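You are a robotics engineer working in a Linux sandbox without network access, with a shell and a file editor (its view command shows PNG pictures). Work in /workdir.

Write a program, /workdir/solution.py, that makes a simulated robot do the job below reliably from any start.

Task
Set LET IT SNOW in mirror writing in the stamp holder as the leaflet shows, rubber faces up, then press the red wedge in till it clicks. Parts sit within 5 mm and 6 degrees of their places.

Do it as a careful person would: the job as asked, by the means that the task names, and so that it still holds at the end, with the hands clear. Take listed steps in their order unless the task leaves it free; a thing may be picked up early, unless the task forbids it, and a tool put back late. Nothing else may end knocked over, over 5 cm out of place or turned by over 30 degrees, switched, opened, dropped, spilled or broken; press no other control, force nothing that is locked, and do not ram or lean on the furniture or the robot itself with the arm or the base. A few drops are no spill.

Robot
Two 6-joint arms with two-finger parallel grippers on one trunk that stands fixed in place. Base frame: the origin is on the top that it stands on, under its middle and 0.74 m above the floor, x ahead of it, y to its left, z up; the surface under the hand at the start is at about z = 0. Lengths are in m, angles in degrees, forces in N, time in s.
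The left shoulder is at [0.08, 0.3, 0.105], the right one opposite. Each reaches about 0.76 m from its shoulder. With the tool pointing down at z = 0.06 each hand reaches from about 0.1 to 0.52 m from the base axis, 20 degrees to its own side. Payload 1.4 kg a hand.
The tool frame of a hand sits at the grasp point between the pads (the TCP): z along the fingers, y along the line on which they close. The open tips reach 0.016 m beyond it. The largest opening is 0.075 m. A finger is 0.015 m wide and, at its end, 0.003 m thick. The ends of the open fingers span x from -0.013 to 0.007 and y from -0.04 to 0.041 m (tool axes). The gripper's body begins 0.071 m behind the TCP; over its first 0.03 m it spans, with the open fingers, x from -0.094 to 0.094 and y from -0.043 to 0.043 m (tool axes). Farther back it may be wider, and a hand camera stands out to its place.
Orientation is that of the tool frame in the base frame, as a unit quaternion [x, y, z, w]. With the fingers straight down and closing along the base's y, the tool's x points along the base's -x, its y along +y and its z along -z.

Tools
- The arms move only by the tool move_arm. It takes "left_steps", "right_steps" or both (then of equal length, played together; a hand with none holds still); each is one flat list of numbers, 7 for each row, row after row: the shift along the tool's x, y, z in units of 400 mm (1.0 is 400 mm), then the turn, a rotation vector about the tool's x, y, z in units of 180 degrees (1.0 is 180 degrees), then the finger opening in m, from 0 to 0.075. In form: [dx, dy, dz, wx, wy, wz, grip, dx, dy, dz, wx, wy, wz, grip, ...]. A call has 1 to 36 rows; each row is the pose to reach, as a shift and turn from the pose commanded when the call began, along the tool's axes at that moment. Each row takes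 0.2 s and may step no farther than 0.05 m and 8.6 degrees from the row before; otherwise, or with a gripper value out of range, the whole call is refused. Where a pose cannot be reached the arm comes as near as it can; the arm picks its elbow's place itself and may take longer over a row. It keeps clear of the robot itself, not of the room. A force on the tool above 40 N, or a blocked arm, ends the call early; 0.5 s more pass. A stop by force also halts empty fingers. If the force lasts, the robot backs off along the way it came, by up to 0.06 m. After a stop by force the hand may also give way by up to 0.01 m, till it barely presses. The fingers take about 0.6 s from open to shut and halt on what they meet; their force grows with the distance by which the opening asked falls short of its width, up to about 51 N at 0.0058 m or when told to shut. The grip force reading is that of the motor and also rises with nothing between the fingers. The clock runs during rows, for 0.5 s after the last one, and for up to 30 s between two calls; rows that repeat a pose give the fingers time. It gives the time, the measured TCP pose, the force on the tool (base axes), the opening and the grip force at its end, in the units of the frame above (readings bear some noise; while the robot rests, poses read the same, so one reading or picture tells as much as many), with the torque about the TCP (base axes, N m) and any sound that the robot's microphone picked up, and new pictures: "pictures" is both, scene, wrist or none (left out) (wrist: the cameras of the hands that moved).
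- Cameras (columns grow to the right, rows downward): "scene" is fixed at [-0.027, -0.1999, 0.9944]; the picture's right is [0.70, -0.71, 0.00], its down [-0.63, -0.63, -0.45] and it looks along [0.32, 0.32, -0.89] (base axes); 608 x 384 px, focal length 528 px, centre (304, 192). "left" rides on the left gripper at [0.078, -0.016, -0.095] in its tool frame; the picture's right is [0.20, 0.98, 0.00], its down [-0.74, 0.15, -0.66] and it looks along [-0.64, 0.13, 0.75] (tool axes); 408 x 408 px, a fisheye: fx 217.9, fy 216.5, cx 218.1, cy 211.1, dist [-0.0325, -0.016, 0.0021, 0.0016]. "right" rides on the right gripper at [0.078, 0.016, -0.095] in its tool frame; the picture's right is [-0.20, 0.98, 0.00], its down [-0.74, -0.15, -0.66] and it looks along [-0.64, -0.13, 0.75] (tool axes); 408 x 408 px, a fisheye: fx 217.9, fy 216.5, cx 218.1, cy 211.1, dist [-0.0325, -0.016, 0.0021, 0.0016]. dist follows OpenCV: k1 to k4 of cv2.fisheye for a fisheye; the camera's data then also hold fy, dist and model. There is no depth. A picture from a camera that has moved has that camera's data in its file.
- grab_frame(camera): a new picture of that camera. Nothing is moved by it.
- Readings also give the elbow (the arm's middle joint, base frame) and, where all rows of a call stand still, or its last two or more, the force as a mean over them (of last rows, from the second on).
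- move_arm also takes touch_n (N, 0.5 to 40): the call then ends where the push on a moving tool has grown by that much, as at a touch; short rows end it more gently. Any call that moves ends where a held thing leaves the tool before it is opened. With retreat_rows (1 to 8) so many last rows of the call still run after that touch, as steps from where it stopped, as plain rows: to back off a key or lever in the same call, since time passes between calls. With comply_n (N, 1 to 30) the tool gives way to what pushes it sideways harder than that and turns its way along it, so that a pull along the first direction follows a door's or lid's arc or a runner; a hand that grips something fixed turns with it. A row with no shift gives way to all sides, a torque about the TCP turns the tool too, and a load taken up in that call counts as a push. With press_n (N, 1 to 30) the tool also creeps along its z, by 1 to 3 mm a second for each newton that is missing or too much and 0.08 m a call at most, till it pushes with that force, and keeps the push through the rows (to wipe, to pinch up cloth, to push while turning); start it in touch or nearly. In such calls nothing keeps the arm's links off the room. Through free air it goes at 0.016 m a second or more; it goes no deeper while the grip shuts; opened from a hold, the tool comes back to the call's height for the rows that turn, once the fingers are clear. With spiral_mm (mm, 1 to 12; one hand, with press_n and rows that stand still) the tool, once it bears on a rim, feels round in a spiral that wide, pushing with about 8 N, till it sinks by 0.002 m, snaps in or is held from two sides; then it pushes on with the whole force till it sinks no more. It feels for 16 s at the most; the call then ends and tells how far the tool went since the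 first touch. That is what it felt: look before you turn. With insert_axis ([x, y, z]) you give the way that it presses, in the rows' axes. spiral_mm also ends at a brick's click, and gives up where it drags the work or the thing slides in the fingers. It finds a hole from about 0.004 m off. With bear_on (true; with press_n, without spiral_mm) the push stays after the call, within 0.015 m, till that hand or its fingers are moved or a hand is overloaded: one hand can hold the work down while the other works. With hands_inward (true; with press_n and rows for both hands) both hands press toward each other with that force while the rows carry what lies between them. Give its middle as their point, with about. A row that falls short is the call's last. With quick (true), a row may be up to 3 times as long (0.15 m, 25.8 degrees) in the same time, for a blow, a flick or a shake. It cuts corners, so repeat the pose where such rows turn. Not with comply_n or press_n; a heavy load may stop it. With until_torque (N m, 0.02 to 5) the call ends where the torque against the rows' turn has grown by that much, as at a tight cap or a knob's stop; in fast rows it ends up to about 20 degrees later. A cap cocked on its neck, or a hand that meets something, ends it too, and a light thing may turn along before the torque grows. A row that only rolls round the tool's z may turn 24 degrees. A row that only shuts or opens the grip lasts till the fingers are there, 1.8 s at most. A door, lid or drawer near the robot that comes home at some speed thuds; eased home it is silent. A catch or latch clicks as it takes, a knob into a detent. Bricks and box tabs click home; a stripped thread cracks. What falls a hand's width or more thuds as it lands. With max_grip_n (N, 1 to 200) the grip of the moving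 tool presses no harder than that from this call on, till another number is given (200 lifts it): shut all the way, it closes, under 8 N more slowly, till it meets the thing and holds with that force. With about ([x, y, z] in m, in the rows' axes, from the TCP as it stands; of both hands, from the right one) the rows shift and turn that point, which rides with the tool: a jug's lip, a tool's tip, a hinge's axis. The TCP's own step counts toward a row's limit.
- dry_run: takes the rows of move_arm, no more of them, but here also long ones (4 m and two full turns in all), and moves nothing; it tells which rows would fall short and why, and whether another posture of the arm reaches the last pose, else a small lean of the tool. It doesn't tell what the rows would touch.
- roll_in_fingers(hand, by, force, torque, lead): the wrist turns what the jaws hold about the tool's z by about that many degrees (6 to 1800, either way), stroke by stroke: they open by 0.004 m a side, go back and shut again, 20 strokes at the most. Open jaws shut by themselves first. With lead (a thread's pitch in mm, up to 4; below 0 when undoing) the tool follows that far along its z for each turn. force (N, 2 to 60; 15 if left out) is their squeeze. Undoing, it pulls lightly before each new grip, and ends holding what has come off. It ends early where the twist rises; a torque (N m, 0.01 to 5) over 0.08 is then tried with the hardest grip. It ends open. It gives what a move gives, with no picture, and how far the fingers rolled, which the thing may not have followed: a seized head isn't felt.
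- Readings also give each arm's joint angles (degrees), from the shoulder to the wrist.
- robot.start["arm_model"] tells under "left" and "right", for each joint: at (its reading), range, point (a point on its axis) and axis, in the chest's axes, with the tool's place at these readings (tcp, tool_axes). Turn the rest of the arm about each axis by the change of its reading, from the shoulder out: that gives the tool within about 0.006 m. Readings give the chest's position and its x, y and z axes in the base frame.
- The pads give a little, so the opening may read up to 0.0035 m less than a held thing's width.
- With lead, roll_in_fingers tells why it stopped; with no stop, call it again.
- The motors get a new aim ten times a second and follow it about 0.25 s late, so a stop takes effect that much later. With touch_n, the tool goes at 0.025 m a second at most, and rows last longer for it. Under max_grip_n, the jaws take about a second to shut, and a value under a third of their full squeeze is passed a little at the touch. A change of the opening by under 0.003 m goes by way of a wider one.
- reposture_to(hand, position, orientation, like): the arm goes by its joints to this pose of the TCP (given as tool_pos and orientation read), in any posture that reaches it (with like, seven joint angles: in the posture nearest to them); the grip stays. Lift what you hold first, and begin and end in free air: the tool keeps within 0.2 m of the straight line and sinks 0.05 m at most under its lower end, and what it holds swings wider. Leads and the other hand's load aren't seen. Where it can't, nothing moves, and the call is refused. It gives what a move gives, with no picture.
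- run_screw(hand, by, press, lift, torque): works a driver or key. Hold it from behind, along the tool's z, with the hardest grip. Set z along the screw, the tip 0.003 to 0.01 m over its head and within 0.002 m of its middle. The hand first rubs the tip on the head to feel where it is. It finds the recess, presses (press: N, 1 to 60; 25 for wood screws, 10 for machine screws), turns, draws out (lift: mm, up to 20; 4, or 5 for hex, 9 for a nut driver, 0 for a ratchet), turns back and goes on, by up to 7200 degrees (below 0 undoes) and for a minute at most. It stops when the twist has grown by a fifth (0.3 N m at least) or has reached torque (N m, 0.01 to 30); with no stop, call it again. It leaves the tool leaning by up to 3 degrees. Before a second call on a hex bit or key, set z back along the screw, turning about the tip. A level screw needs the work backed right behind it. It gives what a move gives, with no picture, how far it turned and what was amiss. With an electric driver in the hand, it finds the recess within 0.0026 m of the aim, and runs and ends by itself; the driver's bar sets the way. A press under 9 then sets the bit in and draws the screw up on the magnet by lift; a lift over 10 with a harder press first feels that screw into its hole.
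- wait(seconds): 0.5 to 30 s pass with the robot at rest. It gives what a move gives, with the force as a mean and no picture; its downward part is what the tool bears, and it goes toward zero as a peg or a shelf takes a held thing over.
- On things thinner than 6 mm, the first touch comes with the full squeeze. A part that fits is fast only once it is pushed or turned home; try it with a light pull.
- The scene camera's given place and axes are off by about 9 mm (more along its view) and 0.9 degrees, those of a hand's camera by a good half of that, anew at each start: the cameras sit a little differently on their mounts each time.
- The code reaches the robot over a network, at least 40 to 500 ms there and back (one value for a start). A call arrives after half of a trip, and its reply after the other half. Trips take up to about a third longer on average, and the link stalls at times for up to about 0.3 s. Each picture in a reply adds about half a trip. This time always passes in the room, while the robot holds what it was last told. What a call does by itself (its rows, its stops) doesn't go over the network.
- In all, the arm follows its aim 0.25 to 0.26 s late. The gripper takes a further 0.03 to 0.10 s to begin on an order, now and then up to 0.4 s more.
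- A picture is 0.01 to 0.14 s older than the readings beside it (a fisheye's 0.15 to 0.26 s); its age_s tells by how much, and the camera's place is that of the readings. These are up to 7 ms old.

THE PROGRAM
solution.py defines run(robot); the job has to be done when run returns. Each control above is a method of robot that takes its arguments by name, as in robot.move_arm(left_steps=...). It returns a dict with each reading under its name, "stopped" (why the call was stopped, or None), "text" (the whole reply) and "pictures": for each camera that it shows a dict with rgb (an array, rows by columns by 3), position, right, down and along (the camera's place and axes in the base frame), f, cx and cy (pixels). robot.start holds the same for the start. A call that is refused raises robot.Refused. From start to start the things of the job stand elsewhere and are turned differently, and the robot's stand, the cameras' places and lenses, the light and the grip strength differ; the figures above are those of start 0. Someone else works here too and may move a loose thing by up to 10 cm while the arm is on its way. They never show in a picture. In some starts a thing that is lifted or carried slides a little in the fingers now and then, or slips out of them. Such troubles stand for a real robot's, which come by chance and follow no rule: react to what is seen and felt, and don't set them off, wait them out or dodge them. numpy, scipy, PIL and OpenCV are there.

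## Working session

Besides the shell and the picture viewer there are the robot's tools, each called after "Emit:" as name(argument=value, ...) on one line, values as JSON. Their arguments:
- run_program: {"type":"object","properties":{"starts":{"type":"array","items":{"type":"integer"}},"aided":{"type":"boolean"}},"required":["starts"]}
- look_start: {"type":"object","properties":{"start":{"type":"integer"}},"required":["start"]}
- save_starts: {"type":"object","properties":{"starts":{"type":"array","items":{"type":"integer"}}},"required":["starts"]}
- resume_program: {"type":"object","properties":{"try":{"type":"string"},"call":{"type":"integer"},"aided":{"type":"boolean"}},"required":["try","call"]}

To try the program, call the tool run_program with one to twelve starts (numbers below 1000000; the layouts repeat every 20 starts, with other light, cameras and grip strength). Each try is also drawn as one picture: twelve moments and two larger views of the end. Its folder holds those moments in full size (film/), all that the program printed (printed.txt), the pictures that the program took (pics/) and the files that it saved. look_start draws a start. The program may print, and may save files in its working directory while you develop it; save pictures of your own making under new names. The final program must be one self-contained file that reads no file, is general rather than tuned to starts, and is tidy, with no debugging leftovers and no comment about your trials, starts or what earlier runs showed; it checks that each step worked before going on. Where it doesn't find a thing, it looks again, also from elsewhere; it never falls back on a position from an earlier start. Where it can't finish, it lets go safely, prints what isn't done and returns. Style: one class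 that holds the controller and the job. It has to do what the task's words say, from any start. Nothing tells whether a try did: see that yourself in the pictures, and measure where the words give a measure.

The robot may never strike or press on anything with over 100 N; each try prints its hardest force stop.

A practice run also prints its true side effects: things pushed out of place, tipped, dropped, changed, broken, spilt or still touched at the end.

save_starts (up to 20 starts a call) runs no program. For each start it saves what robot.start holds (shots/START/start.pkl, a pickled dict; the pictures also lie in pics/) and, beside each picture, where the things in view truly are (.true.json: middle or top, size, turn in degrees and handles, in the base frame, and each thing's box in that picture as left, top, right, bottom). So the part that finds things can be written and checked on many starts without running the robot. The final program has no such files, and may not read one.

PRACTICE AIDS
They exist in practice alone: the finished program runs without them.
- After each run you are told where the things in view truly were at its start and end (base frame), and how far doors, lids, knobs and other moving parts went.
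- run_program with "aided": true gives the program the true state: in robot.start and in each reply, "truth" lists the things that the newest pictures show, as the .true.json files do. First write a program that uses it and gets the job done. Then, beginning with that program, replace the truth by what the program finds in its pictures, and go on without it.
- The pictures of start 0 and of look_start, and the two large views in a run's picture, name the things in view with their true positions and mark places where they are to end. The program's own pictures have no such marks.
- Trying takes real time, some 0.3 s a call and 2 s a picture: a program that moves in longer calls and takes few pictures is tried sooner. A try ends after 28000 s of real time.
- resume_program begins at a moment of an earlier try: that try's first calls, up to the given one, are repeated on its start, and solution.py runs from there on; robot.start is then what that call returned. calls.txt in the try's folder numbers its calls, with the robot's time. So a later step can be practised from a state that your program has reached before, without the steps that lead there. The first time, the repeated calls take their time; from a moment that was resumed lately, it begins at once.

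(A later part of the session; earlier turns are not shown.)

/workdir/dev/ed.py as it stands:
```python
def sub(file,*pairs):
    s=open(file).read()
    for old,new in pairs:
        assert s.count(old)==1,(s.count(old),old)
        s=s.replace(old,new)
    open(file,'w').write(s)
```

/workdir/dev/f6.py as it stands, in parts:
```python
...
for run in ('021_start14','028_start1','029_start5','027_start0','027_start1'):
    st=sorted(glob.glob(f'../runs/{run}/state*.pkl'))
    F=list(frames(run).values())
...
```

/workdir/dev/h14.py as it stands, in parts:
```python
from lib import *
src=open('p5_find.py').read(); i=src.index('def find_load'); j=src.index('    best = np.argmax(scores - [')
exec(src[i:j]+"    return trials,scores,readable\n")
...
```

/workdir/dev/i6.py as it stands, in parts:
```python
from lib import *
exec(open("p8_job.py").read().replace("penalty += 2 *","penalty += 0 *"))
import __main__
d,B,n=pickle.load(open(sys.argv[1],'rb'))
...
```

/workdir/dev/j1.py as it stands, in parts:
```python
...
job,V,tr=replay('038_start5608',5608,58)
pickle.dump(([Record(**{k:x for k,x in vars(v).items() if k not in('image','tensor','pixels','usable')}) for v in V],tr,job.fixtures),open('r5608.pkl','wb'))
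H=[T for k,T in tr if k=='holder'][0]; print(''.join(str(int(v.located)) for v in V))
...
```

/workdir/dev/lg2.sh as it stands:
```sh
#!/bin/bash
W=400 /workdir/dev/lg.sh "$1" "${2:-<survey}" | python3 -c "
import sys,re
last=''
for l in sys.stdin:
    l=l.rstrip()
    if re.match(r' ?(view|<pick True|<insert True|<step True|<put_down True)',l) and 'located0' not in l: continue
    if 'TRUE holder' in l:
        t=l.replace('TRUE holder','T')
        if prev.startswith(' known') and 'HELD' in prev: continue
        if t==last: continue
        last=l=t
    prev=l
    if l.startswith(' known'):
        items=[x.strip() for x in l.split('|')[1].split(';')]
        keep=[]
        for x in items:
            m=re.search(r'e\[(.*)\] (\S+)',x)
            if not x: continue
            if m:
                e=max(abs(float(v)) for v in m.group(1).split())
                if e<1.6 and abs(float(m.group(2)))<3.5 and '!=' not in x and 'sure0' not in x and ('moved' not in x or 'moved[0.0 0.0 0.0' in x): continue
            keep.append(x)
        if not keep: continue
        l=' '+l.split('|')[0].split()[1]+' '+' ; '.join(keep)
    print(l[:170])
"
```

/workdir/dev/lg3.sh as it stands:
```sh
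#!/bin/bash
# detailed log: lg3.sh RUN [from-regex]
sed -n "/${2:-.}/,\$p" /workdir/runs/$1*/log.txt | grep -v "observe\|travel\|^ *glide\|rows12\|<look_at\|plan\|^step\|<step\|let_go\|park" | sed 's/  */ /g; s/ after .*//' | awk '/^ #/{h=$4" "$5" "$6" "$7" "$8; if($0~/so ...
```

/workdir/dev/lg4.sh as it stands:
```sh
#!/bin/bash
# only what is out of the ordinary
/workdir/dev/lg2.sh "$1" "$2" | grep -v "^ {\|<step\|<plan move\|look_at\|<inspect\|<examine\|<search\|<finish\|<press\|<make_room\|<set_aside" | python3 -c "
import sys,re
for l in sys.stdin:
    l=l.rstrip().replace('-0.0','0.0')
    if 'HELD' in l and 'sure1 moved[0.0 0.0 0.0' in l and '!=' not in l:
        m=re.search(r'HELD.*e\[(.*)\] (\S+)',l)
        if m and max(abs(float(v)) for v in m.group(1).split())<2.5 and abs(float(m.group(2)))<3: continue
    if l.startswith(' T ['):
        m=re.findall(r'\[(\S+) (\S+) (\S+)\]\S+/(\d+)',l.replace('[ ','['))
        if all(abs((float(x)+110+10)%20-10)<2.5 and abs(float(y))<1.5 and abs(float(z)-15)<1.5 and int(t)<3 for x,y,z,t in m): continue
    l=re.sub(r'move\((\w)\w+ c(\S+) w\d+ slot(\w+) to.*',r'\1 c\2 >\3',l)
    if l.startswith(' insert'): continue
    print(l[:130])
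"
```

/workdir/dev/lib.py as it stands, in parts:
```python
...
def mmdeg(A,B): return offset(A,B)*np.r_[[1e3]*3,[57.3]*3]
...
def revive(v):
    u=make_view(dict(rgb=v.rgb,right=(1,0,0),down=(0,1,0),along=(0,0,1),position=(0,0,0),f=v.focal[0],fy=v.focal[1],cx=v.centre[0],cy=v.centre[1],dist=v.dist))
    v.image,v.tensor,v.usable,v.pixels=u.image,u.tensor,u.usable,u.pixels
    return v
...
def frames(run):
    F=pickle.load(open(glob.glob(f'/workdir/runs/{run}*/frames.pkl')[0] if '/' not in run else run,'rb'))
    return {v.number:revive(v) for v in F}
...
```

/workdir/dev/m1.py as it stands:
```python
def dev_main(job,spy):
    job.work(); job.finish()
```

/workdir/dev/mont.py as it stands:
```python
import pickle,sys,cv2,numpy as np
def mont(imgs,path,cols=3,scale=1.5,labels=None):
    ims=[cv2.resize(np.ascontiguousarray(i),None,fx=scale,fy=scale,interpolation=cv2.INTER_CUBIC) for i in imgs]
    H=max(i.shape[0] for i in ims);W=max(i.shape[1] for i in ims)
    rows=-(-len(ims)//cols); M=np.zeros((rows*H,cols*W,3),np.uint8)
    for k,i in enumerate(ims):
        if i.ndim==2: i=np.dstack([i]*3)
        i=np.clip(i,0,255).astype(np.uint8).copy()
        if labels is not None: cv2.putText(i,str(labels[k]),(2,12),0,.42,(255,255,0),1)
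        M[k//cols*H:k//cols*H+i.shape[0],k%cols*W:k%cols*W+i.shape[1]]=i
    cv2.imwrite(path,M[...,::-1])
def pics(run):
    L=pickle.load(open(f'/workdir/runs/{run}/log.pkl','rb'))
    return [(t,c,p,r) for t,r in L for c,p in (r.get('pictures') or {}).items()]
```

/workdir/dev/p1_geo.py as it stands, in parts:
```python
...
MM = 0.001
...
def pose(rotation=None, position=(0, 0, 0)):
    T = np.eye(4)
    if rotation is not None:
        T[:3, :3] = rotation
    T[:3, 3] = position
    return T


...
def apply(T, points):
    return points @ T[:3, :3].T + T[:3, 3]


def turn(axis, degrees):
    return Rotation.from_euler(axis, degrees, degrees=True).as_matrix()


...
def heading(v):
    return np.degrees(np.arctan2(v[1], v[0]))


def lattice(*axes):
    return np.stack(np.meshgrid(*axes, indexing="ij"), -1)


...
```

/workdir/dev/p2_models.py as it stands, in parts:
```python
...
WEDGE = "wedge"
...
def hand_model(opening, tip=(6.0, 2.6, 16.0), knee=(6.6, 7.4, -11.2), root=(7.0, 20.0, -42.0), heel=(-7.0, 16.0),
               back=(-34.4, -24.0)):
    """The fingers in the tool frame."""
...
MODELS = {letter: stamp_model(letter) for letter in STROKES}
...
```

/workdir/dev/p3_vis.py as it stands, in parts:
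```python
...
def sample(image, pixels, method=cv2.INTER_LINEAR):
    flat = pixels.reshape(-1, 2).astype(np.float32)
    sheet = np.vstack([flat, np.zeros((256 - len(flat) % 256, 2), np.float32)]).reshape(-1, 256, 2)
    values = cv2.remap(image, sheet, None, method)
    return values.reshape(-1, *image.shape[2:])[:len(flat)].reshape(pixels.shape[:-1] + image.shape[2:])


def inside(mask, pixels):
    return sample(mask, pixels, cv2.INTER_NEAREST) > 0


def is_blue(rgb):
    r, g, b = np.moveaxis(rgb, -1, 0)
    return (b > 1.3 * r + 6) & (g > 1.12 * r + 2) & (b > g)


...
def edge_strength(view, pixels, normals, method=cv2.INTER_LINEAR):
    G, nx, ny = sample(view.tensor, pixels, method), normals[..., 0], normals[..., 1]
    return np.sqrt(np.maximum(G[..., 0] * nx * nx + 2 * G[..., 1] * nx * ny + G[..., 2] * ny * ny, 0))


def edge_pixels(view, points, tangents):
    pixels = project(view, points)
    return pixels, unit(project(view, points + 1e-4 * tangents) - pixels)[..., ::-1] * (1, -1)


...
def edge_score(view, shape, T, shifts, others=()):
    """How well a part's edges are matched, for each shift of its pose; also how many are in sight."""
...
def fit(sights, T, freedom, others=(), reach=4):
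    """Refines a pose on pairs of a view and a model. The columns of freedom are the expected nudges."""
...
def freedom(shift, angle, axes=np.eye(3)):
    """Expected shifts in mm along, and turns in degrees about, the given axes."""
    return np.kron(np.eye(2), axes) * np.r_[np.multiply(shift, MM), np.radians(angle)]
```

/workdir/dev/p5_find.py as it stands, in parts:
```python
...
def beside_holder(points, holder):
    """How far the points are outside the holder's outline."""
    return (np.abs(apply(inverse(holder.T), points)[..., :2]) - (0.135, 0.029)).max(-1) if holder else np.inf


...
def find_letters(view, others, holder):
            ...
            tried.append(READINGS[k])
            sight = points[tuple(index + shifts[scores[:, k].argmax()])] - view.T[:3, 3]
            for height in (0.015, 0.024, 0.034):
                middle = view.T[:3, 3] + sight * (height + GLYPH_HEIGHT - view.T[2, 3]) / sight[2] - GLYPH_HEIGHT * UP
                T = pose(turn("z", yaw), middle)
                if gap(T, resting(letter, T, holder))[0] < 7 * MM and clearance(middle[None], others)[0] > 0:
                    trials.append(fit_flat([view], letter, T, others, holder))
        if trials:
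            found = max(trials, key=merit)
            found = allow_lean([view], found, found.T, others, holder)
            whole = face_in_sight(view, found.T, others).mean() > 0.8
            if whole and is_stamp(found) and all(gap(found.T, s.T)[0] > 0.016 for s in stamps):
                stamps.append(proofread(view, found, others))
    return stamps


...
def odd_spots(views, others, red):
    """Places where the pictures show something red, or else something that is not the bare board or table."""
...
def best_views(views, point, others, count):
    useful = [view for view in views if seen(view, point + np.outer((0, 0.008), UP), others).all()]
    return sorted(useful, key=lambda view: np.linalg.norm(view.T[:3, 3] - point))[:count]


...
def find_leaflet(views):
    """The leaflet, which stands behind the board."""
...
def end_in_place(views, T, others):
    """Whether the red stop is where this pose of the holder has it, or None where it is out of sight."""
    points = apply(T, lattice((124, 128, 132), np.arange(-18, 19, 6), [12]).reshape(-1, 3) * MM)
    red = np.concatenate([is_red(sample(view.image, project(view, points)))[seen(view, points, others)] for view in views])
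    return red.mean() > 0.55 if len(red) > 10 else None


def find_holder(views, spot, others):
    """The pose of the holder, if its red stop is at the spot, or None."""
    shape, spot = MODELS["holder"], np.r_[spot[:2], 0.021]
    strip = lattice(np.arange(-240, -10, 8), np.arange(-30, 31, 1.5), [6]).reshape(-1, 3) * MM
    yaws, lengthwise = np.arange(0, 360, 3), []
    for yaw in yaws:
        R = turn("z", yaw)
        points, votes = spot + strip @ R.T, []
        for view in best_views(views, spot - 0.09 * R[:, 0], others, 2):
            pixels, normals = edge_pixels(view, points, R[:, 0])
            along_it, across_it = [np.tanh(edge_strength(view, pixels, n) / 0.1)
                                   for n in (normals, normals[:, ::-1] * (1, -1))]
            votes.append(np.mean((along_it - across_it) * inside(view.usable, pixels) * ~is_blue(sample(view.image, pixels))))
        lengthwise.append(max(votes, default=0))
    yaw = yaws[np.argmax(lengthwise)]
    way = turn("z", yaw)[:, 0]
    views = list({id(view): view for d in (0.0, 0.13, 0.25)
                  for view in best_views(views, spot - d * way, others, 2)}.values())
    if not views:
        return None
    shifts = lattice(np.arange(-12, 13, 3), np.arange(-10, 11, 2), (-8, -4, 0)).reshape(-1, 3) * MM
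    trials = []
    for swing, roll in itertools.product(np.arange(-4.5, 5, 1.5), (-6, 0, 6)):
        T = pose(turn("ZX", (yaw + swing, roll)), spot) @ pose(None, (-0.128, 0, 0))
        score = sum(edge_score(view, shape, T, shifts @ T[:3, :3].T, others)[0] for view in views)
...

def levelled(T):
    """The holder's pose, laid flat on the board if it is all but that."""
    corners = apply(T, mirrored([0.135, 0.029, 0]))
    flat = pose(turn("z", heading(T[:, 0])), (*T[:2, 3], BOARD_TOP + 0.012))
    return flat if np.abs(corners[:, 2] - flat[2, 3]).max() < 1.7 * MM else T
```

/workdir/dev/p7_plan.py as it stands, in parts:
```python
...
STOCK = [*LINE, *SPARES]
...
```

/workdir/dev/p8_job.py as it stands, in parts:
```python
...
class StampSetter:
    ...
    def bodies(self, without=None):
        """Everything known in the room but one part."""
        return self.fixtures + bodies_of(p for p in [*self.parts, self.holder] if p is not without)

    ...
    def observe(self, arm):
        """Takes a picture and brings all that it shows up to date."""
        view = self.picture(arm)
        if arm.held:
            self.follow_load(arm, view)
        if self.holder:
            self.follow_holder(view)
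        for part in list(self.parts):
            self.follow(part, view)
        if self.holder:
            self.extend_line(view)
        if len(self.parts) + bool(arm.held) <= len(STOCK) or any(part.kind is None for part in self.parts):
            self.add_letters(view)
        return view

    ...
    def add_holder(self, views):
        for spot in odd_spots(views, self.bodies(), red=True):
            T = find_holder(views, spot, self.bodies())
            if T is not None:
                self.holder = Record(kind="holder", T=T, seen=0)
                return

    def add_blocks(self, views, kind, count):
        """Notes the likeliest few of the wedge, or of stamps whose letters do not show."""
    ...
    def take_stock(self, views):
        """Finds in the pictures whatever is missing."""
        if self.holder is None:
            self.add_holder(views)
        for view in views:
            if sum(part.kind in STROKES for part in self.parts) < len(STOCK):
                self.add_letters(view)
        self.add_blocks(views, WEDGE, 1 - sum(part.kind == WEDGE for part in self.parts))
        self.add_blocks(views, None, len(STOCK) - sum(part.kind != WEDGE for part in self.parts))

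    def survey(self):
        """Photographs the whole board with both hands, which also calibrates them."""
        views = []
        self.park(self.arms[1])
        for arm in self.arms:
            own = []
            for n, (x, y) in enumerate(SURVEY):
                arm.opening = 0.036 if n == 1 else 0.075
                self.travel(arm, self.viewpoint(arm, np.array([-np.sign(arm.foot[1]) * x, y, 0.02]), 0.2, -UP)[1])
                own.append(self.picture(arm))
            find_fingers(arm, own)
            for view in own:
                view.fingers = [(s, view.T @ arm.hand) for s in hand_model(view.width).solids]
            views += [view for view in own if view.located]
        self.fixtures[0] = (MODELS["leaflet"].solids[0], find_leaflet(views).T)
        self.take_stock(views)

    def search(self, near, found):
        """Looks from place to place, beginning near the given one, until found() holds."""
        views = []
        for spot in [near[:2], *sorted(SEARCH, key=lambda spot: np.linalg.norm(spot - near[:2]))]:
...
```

```bash
cd /workdir/dev; cat > j2.py <<'E'
from lib import *
V,tr,fix=pickle.load(open('r5608.pkl','rb')); V=[revive(v) for v in V]
H=[T for k,T in tr if k=='holder'][0]; stop=apply(H,np.array([.128,0,0])); print('true stop',stop*1e3,'yaw',heading(H[:,0]))
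job=StampSetter(Record(start={})); job.fixtures=fix
src=open('p5_find.py').read()
src=src.replace("    yaw = yaws[np.argmax(lengthwise)]\n","    yaw = yaws[np.argmax(lengthwise)]\n    print('   spot',(spot*1e3).round(),'yaw',yaw,round(max(lengthwise),2),'at true',round(lengthwise[56],2))\n").replace("    found = max(trials, key=merit)\n    return levelled","    found = max(trials, key=merit)\n    print('     ',[v.number for v in views],f'{found.edges:.2f}',found.count,mmdeg(found.T,H).round(1),end_in_place(views, found.T, others))\n    return levelled")
exec(src)
job.take_stock(V[:8]); print('holder',job.holder is not None,[(p.kind,(p.T[:3,3]*1e3).round()) for p in job.parts if beside_holder(p.T[:3,3],Record(T=H))<0.01], ''.join(str(p.kind or '?')[0] for p in job.parts))
for i in (14,17,20):
    print(i); job.holder=None; job.add_holder(V[i-3:i])
E
python3 j2.py
```

```text
true stop [-197.72  -94.21   21.  ] yaw 167.0
holder False [('I', array([  33., -145.,   24.])), ('wedge', array([-196.,  -88.,   21.]))] *EHA*OINTWTLw?
14
17
20
```

```bash
cd /workdir/dev; sed -i 's/^exec(src)/import lib; lib.H=H; exec(src,vars(lib))/' j2.py; cat >> j2.py <<'E'
job.parts=[]
for i in range(11,58,3):
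    print(i); job.holder=None; job.add_holder(V[i-3:i])
E
python3 j2.py | cut -c1-130
```

```text
true stop [-197.72  -94.21   21.  ] yaw 167.0
   spot [-201. -103.   21.] yaw 183 0.24 at true 0.23
      [1, 4, 8] 0.11 681 [ 0.3  6.4 -0.4 -0.1 -0.1 11.3] True
   spot [143. 123.  21.] yaw 351 0.13 at true 0.0
      [6, 7, 3, 4] 0.12 468 [ 85.3 287.4   1.3  -1.7 -10.5 179.4] False
holder False [('I', array([  33., -145.,   24.])), ('wedge', array([-196.,  -88.,   21.]))] *EHA*OINTWTLw?
14
   spot [129. 119.  21.] yaw 330 0.13 at true 0.02
      [13] 0.11 165 [ 96.  303.2  -2.1   3.2  10.1 168. ] True
   spot [-207. -111.   21.] yaw 171 0.53 at true 0.49
      [14, 12] 0.28 611 [-1.9 -1.8  0.9  8.6 -2.7  2.2] True
17
   spot [-201. -115.   21.] yaw 174 0.32 at true 0.26
      [16, 17, 15] 0.23 645 [-1.2 -5.4  0.5 -6.5  1.4  3.6] False
20
   spot [125. 123.  21.] yaw 198 0.08 at true -0.01
      [19] 0.08 223 [330.3 293.4  -5.2  -0.   -0.4  29.2] True
   spot [131. 137.  21.] yaw 192 0.09 at true 0.02
      [19] 0.09 207 [317.6 295.3  -8.2   6.4  -0.6  26.9] False
   spot [139. 119.  21.] yaw 198 0.08 at true 0.0
      [19] 0.06 230 [334.5 293.   -8.9   2.    0.9  31.5] True
   spot [-205. -113.   21.] yaw 171 0.29 at true 0.28
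      [20, 18] 0.41 431 [-2.  -7.5 -0.6  0.3  0.1  0.5] True
11
   spot [133. 119.  21.] yaw 351 0.09 at true 0
      [9, 11, 10] 0.11 420 [  84.   279.     0.5    3.6   11.6 -178.8] True
   spot [-199.  -85.   21.] yaw 165 0.45 at true 0.42
      [10, 9, 11] 0.66 743 [ 0.3  0.2  0.1 -1.1  0.5  0.2] None
14
   spot [129. 119.  21.] yaw 330 0.13 at true 0.02
      [13] 0.12 180 [ 95.6 300.6  -4.9  -0.1   2.6 166.8] True
   spot [-195.  -81.   21.] yaw 162 0.61 at true 0.5
      [14, 12, 13] 0.53 748 [-0.   0.2 -0.4  0.1  0.1  0.2] True
17
   spot [-205. -111.   21.] yaw 171 0.32 at true 0.27
      [16, 17, 15] 0.31 680 [-1.1 -0.4 -4.9 -1.1  2.7  1.1] True
   spot [-205.  -97.   21.] yaw 165 0.29 at true 0.19
      [16, 17, 15] 0.53 666 [ 0.3 -0.2 -0.1 -1.4 -0.3  0.4] True
20
   spot [-197.  -99.   21.] yaw 168 0.31 at true 0.31
      [20, 18] 0.57 481 [-0.5  0.6 -0.2  0.7 -0.1  0.4] True
23
   spot [-205. -109.   21.] yaw 168 0.25 at true 0.25
      [22, 21] 0.33 292 [ 7.5 -4.6 -9.6 -0.1 -0.9  1.5] True
   spot [-203.  -95.   21.] yaw 165 0.21 at true 0.2
      [22, 21] 0.59 250 [ 0.3 -0.1  0.  -0.3 -0.1  0.3] True
26
   spot [-201.  -99.   21.] yaw 168 0.35 at true 0.35
      [26, 24] 0.66 286 [-0.2 -0.1 -0.1  0.3  0.1  0. ] True
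29
   spot [-205. -103.   21.] yaw 171 0.36 at true 0.34
      [28, 27, 29] 0.66 957 [-0.1  0.1  0.5 -1.1  0.5  0.2] True
32
   spot [131. 117.  21.] yaw 333 0.11 at true 0.01
      [32, 30] 0.14 292 [ 91.9 301.4  -1.3   2.3   8.3 168.3] True
   spot [-201. -103.   21.] yaw 171 0.52 at true 0.47
      [31, 30] 0.62 558 [-0.1  0.1  0.2 -0.8  0.3  0.2] True
35
   spot [-205. -105.   21.] yaw 168 0.27 at true 0.27
      [35, 33, 34] 0.52 842 [-0.2  0.1 -0.1 -0.3  0.1  0.4] True
38
   spot [-197.  -97.   21.] yaw 168 0.36 at true 0.36
      [37, 36] 0.56 377 [-0.7 -0.1 -0.2 -0.8  0.4  0. ] True
41
   spot [-205. -109.   21.] yaw 168 0.29 at true 0.29
      [39, 41, 40] 0.32 614 [  7.1  -4.3 -10.1   1.2  -1.    0.6] True
   spot [-203.  -95.   21.] yaw 165 0.29 at true 0.28
      [39, 41, 40] 0.61 567 [-0.5  0.4  0.3  0.7  0.   0.4] True
44
   spot [-201.  -99.   21.] yaw 168 0.36 at true 0.36
      [43] 0.62 209 [ 1.5 -4.7 -4.7 -1.   0.8 -0.4] True
47
   spot [-203. -103.   21.] yaw 171 0.5 at true 0.47
      [45, 47, 46] 0.60 699 [-0.3  0.   0.3 -1.   0.2  0.3] True
50
   spot [-203. -103.   21.] yaw 171 0.42 at true 0.41
      [50, 49, 48] 0.64 915 [-0.2  0.1  0.3 -1.2  0.4  0.3] True
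53
   spot [-201. -105.   21.] yaw 174 0.53 at true 0.46
      [52, 51, 53] 0.32 860 [-1.8 -2.2 -0.4 -4.4 -0.1  1.7] True
   spot [129. 121.  21.] yaw 351 0.19 at true 0.08
      [51, 52] 0.13 557 [  86.6  257.9   -7.9   -1.4  -10.1 -170.8] True
   spot [135. 135.  21.] yaw 357 0.2 at true 0.09
      [51, 52] 0.21 531 [  89.8  263.8  -10.2   -1.8  -12.1 -167.3] True
   spot [143. 119.  21.] yaw 351 0.19 at true 0.08
      [51, 52] 0.14 483 [  81.8  258.1    2.2    1.4   13.5 -170.4] True
   spot [149. 133.  21.] yaw 357 0.2 at true 0.09
      [51, 52] 0.22 505 [  88.3  255.5    2.9   -2.3   17.9 -165.9] True
56
   spot [-209. -103.   21.] yaw 168 0.19 at true 0.19
      [56, 55, 54] 0.65 802 [-0.3 -0.1  0.6 -1.1  0.3  0.3] True
```

```bash
cd /workdir/dev; cp p5_find.py p5_038.bak; cp p8_job.py p8_038.bak; cat > /tmp/e.py <<'E'
from ed import sub
s=open('p5_find.py').read()
old=s[s.index('def find_holder('):s.index('def levelled(')]
new='''def holder_yaws(views, spot, others):
    """The likeliest few directions of a holder whose red stop is at the spot, by the lengthwise edges."""
    strip = lattice(np.arange(-240, -10, 8), np.arange(-30, 31, 1.5), [6]).reshape(-1, 3) * MM
    yaws, lengthwise = np.arange(0, 360, 3), np.zeros(120)
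    for i, R in enumerate(turn("z", yaws[:, None])):
        for view in best_views(views, spot - 0.09 * R[:, 0], others, 2):
            pixels, normals = edge_pixels(view, spot + strip @ R.T, R[:, 0])
            along_it, across_it = [np.tanh(edge_strength(view, pixels, n) / 0.1)
                                   for n in (normals, normals[:, ::-1] * (1, -1))]
            votes = (along_it - across_it) * inside(view.usable, pixels) * ~is_blue(sample(view.image, pixels))
            lengthwise[i] = max(lengthwise[i], votes.mean())
    for _ in range(4):
        if lengthwise.max() > 0.1:
            yaw = yaws[lengthwise.argmax()]
            lengthwise[np.abs((yaws - yaw + 180) % 360 - 180) < 8] = 0
            yield yaw


def fit_holder(views, spot, yaw, others):
    """The best fit of a holder that has its red stop near the spot and points about that way."""
    shape, way = MODELS["holder"], turn("z", yaw)[:, 0]
    views = list({id(view): view for d in (0.0, 0.09, 0.16, 0.25)
                  for view in best_views(views, spot - d * way, others, 2)}.values())
    shifts = lattice(np.arange(-12, 13, 3), np.arange(-16, 17, 2), (-8, -4, 0)).reshape(-1, 3) * MM
    trials = []
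    for swing, roll in itertools.product(np.arange(-4.5, 5, 1.5), (-6, 0, 6)):
        T = pose(turn("ZX", (yaw + swing, roll)), spot) @ pose(None, (-0.128, 0, 0))
        score = sum(edge_score(view, shape, T, shifts @ T[:3, :3].T, others)[0] for view in views)
        trials.append((score.max(), T @ pose(None, shifts[score.argmax()])))
    sights = [(view, shape) for view in views]
    starts = sorted(trials, key=lambda trial: -trial[0])[:5]
    return max((fit(sights, T, freedom((5, 5, 4), (4, 4, 3)), others) for _, T in starts), key=merit)


def find_holder(views, others):
    """The pose of the holder, or None."""
    spots = [np.r_[spot[:2], 0.021] for spot in odd_spots(views, others, red=True)]
    best = Record(T=None, edges=0.38)
    for found in (fit_holder(views, spot, yaw, others) for spot in spots for yaw in holder_yaws(views, spot, others)):
        if found.edges > best.edges and found.count > 230 and end_in_place(views, found.T, others):
            best = Record(T=levelled(found.T), edges=found.edges)
        if best.edges > 0.5:
            break
    return best.T


'''
sub('p5_find.py',(old,new))
sub('p8_job.py',
('''        for spot in odd_spots(views, self.bodies(), red=True):
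            T = find_holder(views, spot, self.bodies())
            if T is not None:
                self.holder = Record(kind="holder", T=T, seen=0)
                return
''','''        """Looks for the holder. Whatever had been noted where it lies was a piece of it, or has to be seen anew."""
        if (T := find_holder(views, self.fixtures)) is not None:
            self.holder = Record(kind="holder", T=T, seen=0)
            self.parts = [part for part in self.parts if beside_holder(part.T[:3, 3], self.holder) > 0]
'''),
('''        self.add_blocks(views, WEDGE, 1 - sum(part.kind == WEDGE for part in self.parts))
        self.add_blocks(views, None, len(STOCK) - sum(part.kind != WEDGE for part in self.parts))
''','''        if self.holder:
            self.add_blocks(views, WEDGE, 1 - sum(part.kind == WEDGE for part in self.parts))
            self.add_blocks(views, None, len(STOCK) - sum(part.kind != WEDGE for part in self.parts))
'''),
('''        self.fixtures[0] = (MODELS["leaflet"].solids[0], find_leaflet(views).T)
        self.take_stock(views)
''','''        self.fixtures[0] = (MODELS["leaflet"].solids[0], find_leaflet(views).T)
        self.take_stock(views)
        if self.holder is None:
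            self.search(np.zeros(3), lambda: self.holder is not None)
            self.take_stock(views)
'''))
E
PYTHONPATH=. python3 /tmp/e.py; sed -n '/^def turn/,/^def nudge/p' p1_geo.py; cat > j3.py <<'E'
from lib import *
import lib
src=open('p5_find.py').read().replace("            best = Record(T=levelled(found.T), edges=found.edges)\n","            best = Record(T=levelled(found.T), edges=found.edges); LAST[:]=[found.edges,found.count]\n").replace("        if best.edges > 0.5:","        N[0]+=1\n        if best.edges > 0.5:")
lib.LAST=[0,0]; lib.N=[0]; exec(src,vars(lib))
def test(name,V,H,fix):
    t=time.process_time(); lib.N[0]=0; T=lib.find_holder(V,fix)
    if T is None: return f'{name} NONE n{lib.N[0]}'
    e=mmdeg(T,H); bad=np.abs(e[:3]).max()>2.2 or abs(e[5])>1
    return f'{name} {lib.LAST[0]:.2f}/{lib.LAST[1]} n{lib.N[0]} {time.process_time()-t:.0f}s'+(f' BAD{e.round(0)}' if bad else '')
if __name__=='__main__':
  if sys.argv[1]=='a':
    V,tr,fix=pickle.load(open('r5608.pkl','rb')); V=[revive(v) for v in V]; H=[T for k,T in tr if k=='holder'][0]
    print(test('survey',V[:8],H,fix)); print(' | '.join(test(str(i),V[i-3:i],H,fix) for i in range(11,58,2)))
  else:
    out=[]
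    for run in sorted(glob.glob('/workdir/runs/03[23567]_start*')):
        if not os.path.exists(run+'/frames.pkl'): continue
        F=pickle.load(open(run+'/frames.pkl','rb'))[:8]; V=[revive(v) for v in F if v.located]
        st=min(glob.glob(run+'/state*.pkl'),key=lambda f:int(f.split('state')[-1][:-4])); d=pickle.load(open(st,'rb'))[0]
        for v in V: v.fingers=[(s,v.T@d['arms'][v.side=='right'].hand) for s in hand_model(v.width).solids]
        H=[t[1] for v in F for t in v.truth if t[0]=='holder'][-1]
        out.append(test(run.split('start')[-1]+('' if d['holder'] else '(old none)'),V,H,d['fixtures']))
    print(' | '.join(out))
E
time (python3 j3.py a > a.txt 2>&1 & python3 j3.py b > b.txt 2>&1; wait); cat a.txt b.txt
```

```text
def turn(axis, degrees):
    return Rotation.from_euler(axis, degrees, degrees=True).as_matrix()


def nudge(T, step):
survey 0.61/728 n2 4s
11 NONE n4 | 13 NONE n0 | 15 0.52/600 n1 1s | 17 0.53/666 n1 2s | 19 0.55/375 n1 1s | 21 0.61/376 n1 1s | 23 0.59/250 n1 1s | 25 NONE n8 | 27 0.64/365 n1 1s | 29 0.66/957 n1 2s | 31 0.65/912 n1 2s | 33 0.57/898 n1 2s | 35 0.52/842 n1 2s | 37 0.56/623 n1 1s | 39 0.58/489 n1 1s | 41 0.60/568 n1 2s | 43 0.64/388 n1 1s | 45 0.65/280 n1 1s | 47 0.60/699 n1 2s | 49 0.67/988 n1 2s | 51 0.62/558 n2 3s | 53 0.52/856 n2 4s | 55 0.67/576 n1 2s | 57 0.66/558 n1 1s
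0 0.55/960 n1 4s | 12 0.53/915 n1 2s | 14 0.55/924 n1 3s | 3 0.63/957 n4 9s | 4 0.63/1164 n1 3s | 9 0.61/846 n1 2s | 106 0.56/823 n2 5s | 107(old none) 0.59/657 n6 11s | 108 0.52/739 n1 2s | 110 0.58/1048 n1 3s | 112 0.54/1025 n1 2s | 116 0.62/1014 n1 2s | 201 0.59/999 n4 8s | 211 0.57/1194 n1 3s | 213 0.59/955 n1 3s | 215 0.53/825 n2 5s | 218 0.56/1165 n1 3s | 219 0.58/729 n2 5s | 300 0.54/840 n1 2s | 302 0.57/1016 n1 2s | 305 0.59/939 n5 9s | 309 0.55/698 n1 2s | 314 0.58/990 n1 3s | 317 0.58/924 n1 2s | 401 0.59/992 n4 7s | 403 0.67/947 n5 10s | 404 0.62/1187 n1 2s | 407 0.59/837 n4 5s | 408 0.57/734 n1 1s | 412 0.58/996 n1 1s | 416 0.58/849 n1 1s | 418 0.53/1090 n1 2s
real	2m19.196s
user	3m5.052s
sys	0m5.999s
```

```bash
cd /workdir/dev; cat p[0-9]_*.py t2.py m1.py > ../solution.py; cp ../solution.py sol_039.py
```

```text
(no output)
```

Emit:
run_program(starts=[5100,5343,5729,5221,5608], aided=true)

```text
start 5100: the program ran to its end; ended at 969 s after 413 calls; force stops 0; side effects: none; picture: runs/040_start5100/film.png
truly, at the start (base frame, m): stamp holder middle [0.161, 0.08, 0.019], turned 105.0 degrees; letter w stamp middle [0.402, 0.404, 0.024], turned 139.0 degrees; letter o stamp middle [0.243, 0.35, 0.024], turned 114.0 degrees; letter n stamp middle [0.453, -0.127, 0.024], turned 84.0 degrees; letter s stamp middle [0.428, 0.187, 0.024], turned 48.0 degrees; snowflake stamp middle [0.433, 0.136, 0.024], turned 119.0 degrees; letter t stamp middle [0.365, -0.109, 0.024], turned -121.0 degrees; letter i stamp middle [0.461, -0.065, 0.024], turned -53.0 degrees; snowflake stamp middle [0.338, 0.392, 0.024], turned -103.0 degrees; letter t stamp middle [0.3, -0.001, 0.024], turned -124.0 degrees; letter e stamp middle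 [0.274, 0.068, 0.024], turned 100.0 degrees; letter l stamp middle [0.291, 0.286, 0.024], turned -57.0 degrees; locking wedge middle [0.331, 0.065, 0.025], turned 146.0 degrees; letter h stamp middle [0.407, 0.352, 0.024], turned -89.0 degrees; letter a stamp middle [0.341, 0.14, 0.024], turned -89.0 degrees; blue project board middle [0.316, 0.14, 0.009], turned -89.0 degrees
truly, at the end (base frame, m): stamp holder middle [0.161, 0.08, 0.019], turned 105.0 degrees; letter w stamp middle [0.186, -0.026, 0.038], turned 105.0 degrees; letter o stamp middle [0.181, -0.007, 0.037], turned 105.0 degrees; letter n stamp middle [0.176, 0.013, 0.037], turned 105.0 degrees; letter s stamp middle [0.171, 0.032, 0.036], turned -75.0 degrees; snowflake stamp middle [0.166, 0.051, 0.035], turned 105.0 degrees; letter t stamp middle [0.161, 0.071, 0.035], turned 105.0 degrees; letter e stamp middle [0.141, 0.148, 0.032], turned 104.0 degrees; letter l stamp middle [0.136, 0.168, 0.031], turned 105.0 degrees; locking wedge middle [0.131, 0.188, 0.031], turned 103.0 degrees; blue project board middle [0.316, 0.14, 0.009], turned -89.0 degrees; letter a stamp middle [0.341, 0.14, 0.024], turned -89.0 degrees; letter h stamp middle [0.407, 0.351, 0.024], turned -89.0 degrees; greeting stamp leaflet middle [0.587, 0.12, 0.133], turned -90.0 degrees
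Not done. Not seen in place: W, O, N, S, *, T, I, *, T, E, L, wedge - wedge locked: True
t 969.0 calls 413 pics 97 cpu 136

start 5343: the program ran to its end; ended at 847 s after 332 calls; force stops 0; side effects: none; picture: runs/040_start5343/film.png
truly, at the start (base frame, m): stamp holder middle [0.281, 0.086, 0.021], turned -100.0 degrees; letter w stamp middle [0.381, 0.026, 0.024], turned 127.0 degrees; letter o stamp middle [0.36, -0.084, 0.024], turned 126.0 degrees; letter n stamp middle [0.493, 0.105, 0.024], turned -139.0 degrees; letter s stamp middle [0.246, -0.195, 0.024], turned 172.0 degrees; snowflake stamp middle [0.361, 0.297, 0.024], turned -117.0 degrees; letter t stamp middle [0.48, -0.142, 0.024], turned -103.0 degrees; letter i stamp middle [0.388, 0.197, 0.024], turned 20.0 degrees; snowflake stamp middle [0.372, 0.372, 0.024], turned 44.0 degrees; letter t stamp middle [0.368, -0.159, 0.024], turned 95.0 degrees; letter e stamp middle [0.421, -0.072, 0.024], turned -71.0 degrees; letter l stamp middle [0.339, -0.271, 0.01], turned -116.0 degrees; locking wedge middle [0.263, -0.115, 0.025], turned 146.0 degrees; letter h stamp middle [0.465, 0.28, 0.024], turned -90.0 degrees; letter a stamp middle [0.395, 0.07, 0.024], turned -90.0 degrees; blue project board middle [0.37, 0.07, 0.009], turned -90.0 degrees
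truly, at the end (base frame, m): stamp holder middle [0.281, 0.086, 0.021], turned -100.0 degrees; letter w stamp middle [0.301, 0.194, 0.036], turned -100.0 degrees; letter o stamp middle [0.297, 0.175, 0.036], turned 80.0 degrees; letter n stamp middle [0.294, 0.155, 0.036], turned -100.0 degrees; letter s stamp middle [0.29, 0.135, 0.036], turned -100.0 degrees; snowflake stamp middle [0.287, 0.116, 0.036], turned 80.0 degrees; letter t stamp middle [0.272, 0.037, 0.036], turned -100.0 degrees; letter i stamp middle [0.28, 0.076, 0.036], turned -100.0 degrees; snowflake stamp middle [0.276, 0.057, 0.036], turned -100.0 degrees; letter t stamp middle [0.282, 0.096, 0.036], turned -100.0 degrees; letter e stamp middle [0.269, 0.017, 0.036], turned -100.0 degrees; letter l stamp middle [0.265, -0.003, 0.036], turned -100.0 degrees; locking wedge middle [0.261, -0.024, 0.037], turned 81.0 degrees; letter h stamp middle [0.465, 0.28, 0.024], turned -90.0 degrees; blue project board middle [0.37, 0.07, 0.009], turned -90.0 degrees; letter a stamp middle [0.395, 0.07, 0.024], turned -90.0 degrees
Done: the line is set and the wedge has clicked.
t 847.0 calls 332 pics 73 cpu 134

start 5729: the program ran to its end; ended at 879 s after 426 calls; force stops 0; side effects: none; picture: runs/040_start5729/film.png
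truly, at the start (base frame, m): stamp holder middle [0.251, 0.146, 0.019], turned -9.0 degrees; letter w stamp middle [0.471, 0.069, 0.024], turned 30.0 degrees; letter o stamp middle [0.348, -0.136, 0.024], turned -6.0 degrees; letter n stamp middle [0.435, -0.258, 0.015], turned 47.0 degrees; letter s stamp middle [0.236, -0.143, 0.024], turned 70.0 degrees; snowflake stamp middle [0.297, 0.232, 0.024], turned -88.0 degrees; letter t stamp middle [0.358, -0.075, 0.024], turned 10.0 degrees; letter i stamp middle [0.465, 0.178, 0.024], turned -133.0 degrees; snowflake stamp middle [0.304, 0.284, 0.024], turned 175.0 degrees; letter t stamp middle [0.414, -0.127, 0.024], turned -122.0 degrees; letter e stamp middle [0.292, -0.099, 0.024], turned -79.0 degrees; letter l stamp middle [0.227, 0.063, 0.024], turned -133.0 degrees; locking wedge middle [0.464, -0.13, 0.025], turned -78.0 degrees; letter h stamp middle [0.465, 0.28, 0.024], turned -90.0 degrees; letter a stamp middle [0.395, 0.07, 0.024], turned -90.0 degrees; blue project board middle [0.37, 0.07, 0.009], turned -90.0 degrees
truly, at the end (base frame, m): stamp holder middle [0.251, 0.146, 0.019], turned -9.0 degrees; letter w stamp middle [0.142, 0.164, 0.033], turned -9.0 degrees; letter o stamp middle [0.162, 0.161, 0.033], turned -9.0 degrees; letter n stamp middle [0.181, 0.158, 0.033], turned -10.0 degrees; letter s stamp middle [0.201, 0.154, 0.034], turned 170.0 degrees; snowflake stamp middle [0.28, 0.141, 0.035], turned -10.0 degrees; letter t stamp middle [0.24, 0.147, 0.034], turned -10.0 degrees; letter i stamp middle [0.26, 0.144, 0.035], turned 170.0 degrees; snowflake stamp middle [0.221, 0.151, 0.034], turned 170.0 degrees; letter t stamp middle [0.3, 0.138, 0.035], turned -10.0 degrees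; letter e stamp middle [0.319, 0.135, 0.035], turned -10.0 degrees; letter l stamp middle [0.339, 0.131, 0.036], turned -10.0 degrees; locking wedge middle [0.36, 0.128, 0.037], turned 170.0 degrees; letter h stamp middle [0.465, 0.28, 0.024], turned -90.0 degrees; blue project board middle [0.37, 0.07, 0.009], turned -90.0 degrees; letter a stamp middle [0.395, 0.07, 0.024], turned -90.0 degrees
Done: the line is set and the wedge has clicked.
t 879.1 calls 426 pics 84 cpu 87

start 5221: the program ran to its end; ended at 1029 s after 360 calls; force stops 0; side effects: none; picture: runs/040_start5221/film.png
truly, at the start (base frame, m): stamp holder middle [0.305, 0.078, 0.021], turned -89.0 degrees; letter w stamp middle [0.364, -0.046, 0.024], turned 118.0 degrees; letter o stamp middle [0.202, -0.05, 0.015], turned -80.0 degrees; letter n stamp middle [0.466, -0.197, 0.024], turned 58.0 degrees; letter s stamp middle [0.348, -0.109, 0.024], turned -143.0 degrees; snowflake stamp middle [0.457, 0.155, 0.024], turned 54.0 degrees; letter t stamp middle [0.244, -0.088, 0.024], turned 114.0 degrees; letter i stamp middle [0.239, 0.076, 0.024], turned -162.0 degrees; snowflake stamp middle [0.493, 0.057, 0.024], turned -99.0 degrees; letter t stamp middle [0.443, 0.198, 0.024], turned 175.0 degrees; letter e stamp middle [0.188, -0.015, 0.01], turned 38.0 degrees; letter l stamp middle [0.256, -0.144, 0.024], turned 173.0 degrees; locking wedge middle [0.443, 0.062, 0.025], turned 101.0 degrees; letter h stamp middle [0.459, 0.29, 0.024], turned -89.0 degrees; letter a stamp middle [0.39, 0.079, 0.024], turned -89.0 degrees; blue project board middle [0.365, 0.079, 0.009], turned -89.0 degrees
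truly, at the end (base frame, m): stamp holder middle [0.306, 0.078, 0.021], turned -89.0 degrees; letter w stamp middle [0.305, 0.188, 0.036], turned -89.0 degrees; letter o stamp middle [0.305, 0.168, 0.036], turned -89.0 degrees; letter n stamp middle [0.305, 0.148, 0.036], turned 91.0 degrees; letter s stamp middle [0.305, 0.128, 0.036], turned -89.0 degrees; snowflake stamp middle [0.305, 0.108, 0.036], turned 91.0 degrees; letter t stamp middle [0.306, 0.028, 0.036], turned -89.0 degrees; letter i stamp middle [0.306, 0.068, 0.036], turned 91.0 degrees; snowflake stamp middle [0.305, 0.048, 0.036], turned 91.0 degrees; letter t stamp middle [0.306, 0.088, 0.036], turned -89.0 degrees; letter e stamp middle [0.306, 0.008, 0.036], turned -89.0 degrees; letter l stamp middle [0.306, -0.012, 0.036], turned -89.0 degrees; locking wedge middle [0.307, -0.033, 0.037], turned 92.0 degrees; letter h stamp middle [0.459, 0.29, 0.024], turned -89.0 degrees; blue project board middle [0.365, 0.079, 0.009], turned -89.0 degrees; letter a stamp middle [0.39, 0.079, 0.024], turned -89.0 degrees
Done: the line is set and the wedge has clicked.
t 1028.7 calls 360 pics 80 cpu 143

start 5608: the program ran to its end; ended at 988 s after 397 calls; force stops 0; side effects: none; picture: runs/040_start5608/film.png
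truly, at the start (base frame, m): stamp holder middle [0.247, 0.143, 0.021], turned 77.0 degrees; letter w stamp middle [0.48, 0.016, 0.024], turned -178.0 degrees; letter o stamp middle [0.456, 0.187, 0.024], turned -72.0 degrees; letter n stamp middle [0.41, -0.111, 0.024], turned -158.0 degrees; letter s stamp middle [0.19, -0.06, 0.01], turned 110.0 degrees; snowflake stamp middle [0.435, 0.101, 0.024], turned 83.0 degrees; letter t stamp middle [0.542, -0.229, 0.015], turned 146.0 degrees; letter i stamp middle [0.413, 0.147, 0.024], turned 39.0 degrees; snowflake stamp middle [0.354, 0.252, 0.024], turned -107.0 degrees; letter t stamp middle [0.338, -0.038, 0.024], turned -152.0 degrees; letter e stamp middle [0.426, 0.352, 0.024], turned 113.0 degrees; letter l stamp middle [0.297, -0.217, 0.024], turned 8.0 degrees; locking wedge middle [0.497, -0.067, 0.025], turned 57.0 degrees; letter h stamp middle [0.465, 0.28, 0.024], turned -90.0 degrees; letter a stamp middle [0.395, 0.07, 0.024], turned -90.0 degrees; blue project board middle [0.37, 0.07, 0.009], turned -90.0 degrees
truly, at the end (base frame, m): stamp holder middle [0.247, 0.143, 0.021], turned 77.0 degrees; letter w stamp middle [0.223, 0.036, 0.036], turned 77.0 degrees; letter o stamp middle [0.227, 0.055, 0.036], turned -103.0 degrees; letter n stamp middle [0.231, 0.075, 0.036], turned -103.0 degrees; letter s stamp middle [0.236, 0.094, 0.036], turned 77.0 degrees; snowflake stamp middle [0.254, 0.172, 0.036], turned -103.0 degrees; letter t stamp middle [0.258, 0.192, 0.036], turned 77.0 degrees; letter i stamp middle [0.249, 0.153, 0.036], turned 77.0 degrees; snowflake stamp middle [0.24, 0.114, 0.036], turned -103.0 degrees; letter t stamp middle [0.245, 0.133, 0.036], turned 77.0 degrees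; letter e stamp middle [0.262, 0.211, 0.036], turned 77.0 degrees; letter l stamp middle [0.267, 0.231, 0.036], turned 77.0 degrees; locking wedge middle [0.272, 0.252, 0.037], turned 77.0 degrees; letter h stamp middle [0.465, 0.28, 0.024], turned -90.0 degrees; blue project board middle [0.37, 0.07, 0.009], turned -90.0 degrees; letter a stamp middle [0.395, 0.07, 0.024], turned -90.0 degrees
Done: the line is set and the wedge has clicked.
t 988.2 calls 397 pics 89 cpu 136
```

```bash
cd /workdir/dev; ./lg3.sh 040_start5100 "^ *press" | grep -v "^   g" | cut -c1-150 | head -30; for s in 5100 5343 5729 5221 5608; do echo "== $s"; ./lg4.sh 040_start$s | grep  "False\|search\|set_aside\|make_room\|examine None\|notruth\|moved\[[^0]\|sure0\|Traceback\|<plan None\|holder e" | cut -c1-110 | head -14; done
```

```text
== 5100
 L*H*SATIEwWOT holder e[-2.6 -0.1 -0.2] -0.3 tilt7
 L*H*SATIEwWOTN O e[-0.4 0.6 0.2] 4.5 tilt7 ; holder e[-3.2 -0.4 -0.2] -0.2 tilt7
 L*H*ATIEwWOTN holder e[-2.8 -0.3 0.1] -0.4 tilt7
 L*H*ATIEwWOTNS holder e[-2.7 -0.3 0.1] -0.4 tilt7
 L*HATIEwWOTNS holder e[-2.4 -0.2 0.1] -0.4 tilt7
 LHAEwWONS*TI*T holder e[-1.7 -0.5 0.1] -0.2 tilt7
 <insert False 3.1s
 set_aside left
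 <insert False 2.5s
 set_aside left
== 5343
 **HIATTEw?WON HELD sure1 moved[-2.1 0.1 -1.5 0.0 0.2 0.0] S e[-0.1 0.3 0.3] 0.2 tilt1
 examine None@[338.6 -29.2 10. ]/-71/up0.00
== 5729
 *HAI*LESTTwWON holder e[0.2 1.8 1. ] -0.9 tilt1
 <pick False 3.0s
 <travel False 0.1s
 <insert False 0.1s
 set_aside left
 HAwWONS*TI*TE HELD sure0 moved[0.0 0.0 0.0 0.0 0.0 0.0] L notruth
 search [ -0.9 -105. 96.4] <function StampSetter.step.<lo
 examine None@[ 8.2 -122.2 24. ]/153/up1.00
 HAWONS*TI*TEL HELD sure1 moved[1.9 -0.1 2.5 0.0 3.2 0.0] wedge e[-0.3 0.6 -0.7] -0.2 tilt5
== 5221
 examine None@[ 91.3 -175.5 10. ]/-97/up0.00
== 5608
 search [ 34.9 -147. 36. ] <function StampSetter.step.<lo
 examine None@[ 128.6 -177.4 10. ]/-33/up0.00
 <pick False 0.9s
 search [298.7 171.5 15. ] <function StampSetter.step.<lo
```

```bash
cd /workdir/dev; ./lg3.sh 040_start5100 "examine wedge" | grep -v "^   g" | cut -c1-140 | tail -42;  echo; ./lg3.sh 040_start5100 "insert left 9" | grep -v "TRUE" | cut -c1-120 | head -40
```

```text
 view89 call#378 located1 surprise 1.9 1.5 0.8 0.4 -0.3 -0.2
 known HAWONS*TI*TEL | holder e[-0.1 0.2 0.3] -0.3 tilt7
 TRUE holder [ 57.3 -156. 19. ] -166.0 E[70.9 1.7 13. ]-1/7 L[91.5 1.4 12. ]0/7
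 look_at [-62. -79.4 25. ] 0.17 [-565.3 333.2 -754.6]
 view90 call#380 located1 surprise -1.1 0.8 -0.2 0.3 0.2 1.3
 known HAWONS*TI*TEL | holder e[-0.6 -0. 0.3] -0.2 tilt7
 TRUE holder [ 57.3 -156. 19. ] -166.0 E[70.9 1.7 13. ]-1/7 L[91.5 1.4 12. ]0/7
 look_at [-62. -79.4 25. ] 0.17 [ 565.3 -333.2 -754.6]
 view91 call#382 located1 surprise 1.3 0.3 -0.5 0.3 -0.4 -1.2
 known HAWONS*TI*TEL | 
 TRUE holder [ 57.3 -156. 19. ] -166.0 E[70.9 1.7 13. ]-1/7 L[91.5 1.4 12. ]0/7
 <examine None 14.3s 
 pick wedge@[-62. -79.4 25. ]/150/up1.00 move(left c3.60 w24 slot11 to[ -52. -184.])
 view92 call#384 located1 surprise 0.7 0.2 -0.1 -0.3 -0.1 1.1
 known HAWONS*TI*TELw | wedge e[-0.2 0.4 -0. ] 3.5 tilt0 ; holder e[-0.5 -0.1 0.3] -0.4 tilt7
 TRUE holder [ 57.3 -156. 19. ] -166.0 E[70.9 1.7 13. ]-1/7 L[91.5 1.4 12. ]0/7
 <pick True 0.5s 
 insert left 11
 view93 call#393 located1 surprise -1.3 0.4 0.5 -0.1 0.2 -0.6
 known HAWONS*TI*TEL | HELD sure1 moved[-0.0 0.0 0.0 0.0 0.0 0.0] wedge e[-0. 1.2 -0.5] 3.9 tilt4
 TRUE holder [ 57.3 -156. 19. ] -166.0 E[70.9 1.7 13. ]-1/7 L[91.5 1.4 12. ]0/7
 view94 call#396 located1 surprise -0.2 0.2 -0.9 -0.1 0.1 0.1
 known HAWONS*TI*TEL | HELD sure1 moved[-0.0 0.0 0.0 0.0 -0.0 -0.0] wedge e[-0.2 1.1 -0. ] 3.2 tilt4
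 TRUE holder [ 57.3 -156. 19. ] -166.0 L[91.5 1.4 12. ]0/7 wedge[113.8 3.7 32. ]-3/4
 #402 t952.1 l rows2 F[-0. -9. 11.] w23.0 g46 sound snap
 #403 t953.3 l rows2 F[-1. 0. 1.] w34.1 g0 sound pop
 view95 call#405 located1 surprise -0.8 -0.1 0.5 0.1 0.0 -0.0
 known HAWONS*TI*TELw | wedge e[-0.7 0.6 -0.1] 3.0 tilt7
 TRUE holder [ 57.3 -156. 19. ] -166.0 L[91.5 1.4 12. ]0/7 wedge[112.1 1. 12. ]-2/7
 <insert True 1.1s 
finish
 inspect_line
 look_at [ 139. -138.1 42.5] 0.15
 view96 call#408 located1 surprise -2.5 0.1 -0.1 0.2 -0.1 -1.0
 known HAWONSTELw | N e[ 0.5 0.9 -0.2] -0.3 tilt7 ; S e[0.2 0.8 0.1] -2.3 tilt7 ; holder e[-0. 0.3 0.3] -0.5 tilt7
 TRUE holder [ 57.3 -156. 19. ] -166.0 L[91.5 1.4 12. ]0/7 wedge[112.1 1. 12. ]-2/7
 look_at [ 56.9 -157.7 39.2] 0.15
 view97 call#410 located1 surprise 0.2 0.5 0.2 0.0 0.0 -0.1
 known HAWO | W e[ 2.8 1.4 -14. ] -1.8 tilt7 ; O e[ 0.9 0.1 -13. ] -0.8 tilt7
 TRUE holder [ 57.3 -156. 19. ] -166.0 L[91.5 1.4 12. ]0/7 wedge[112.1 1. 12. ]-2/7
 <inspect_line None 3.2s 
<finish None 3.3s 
```

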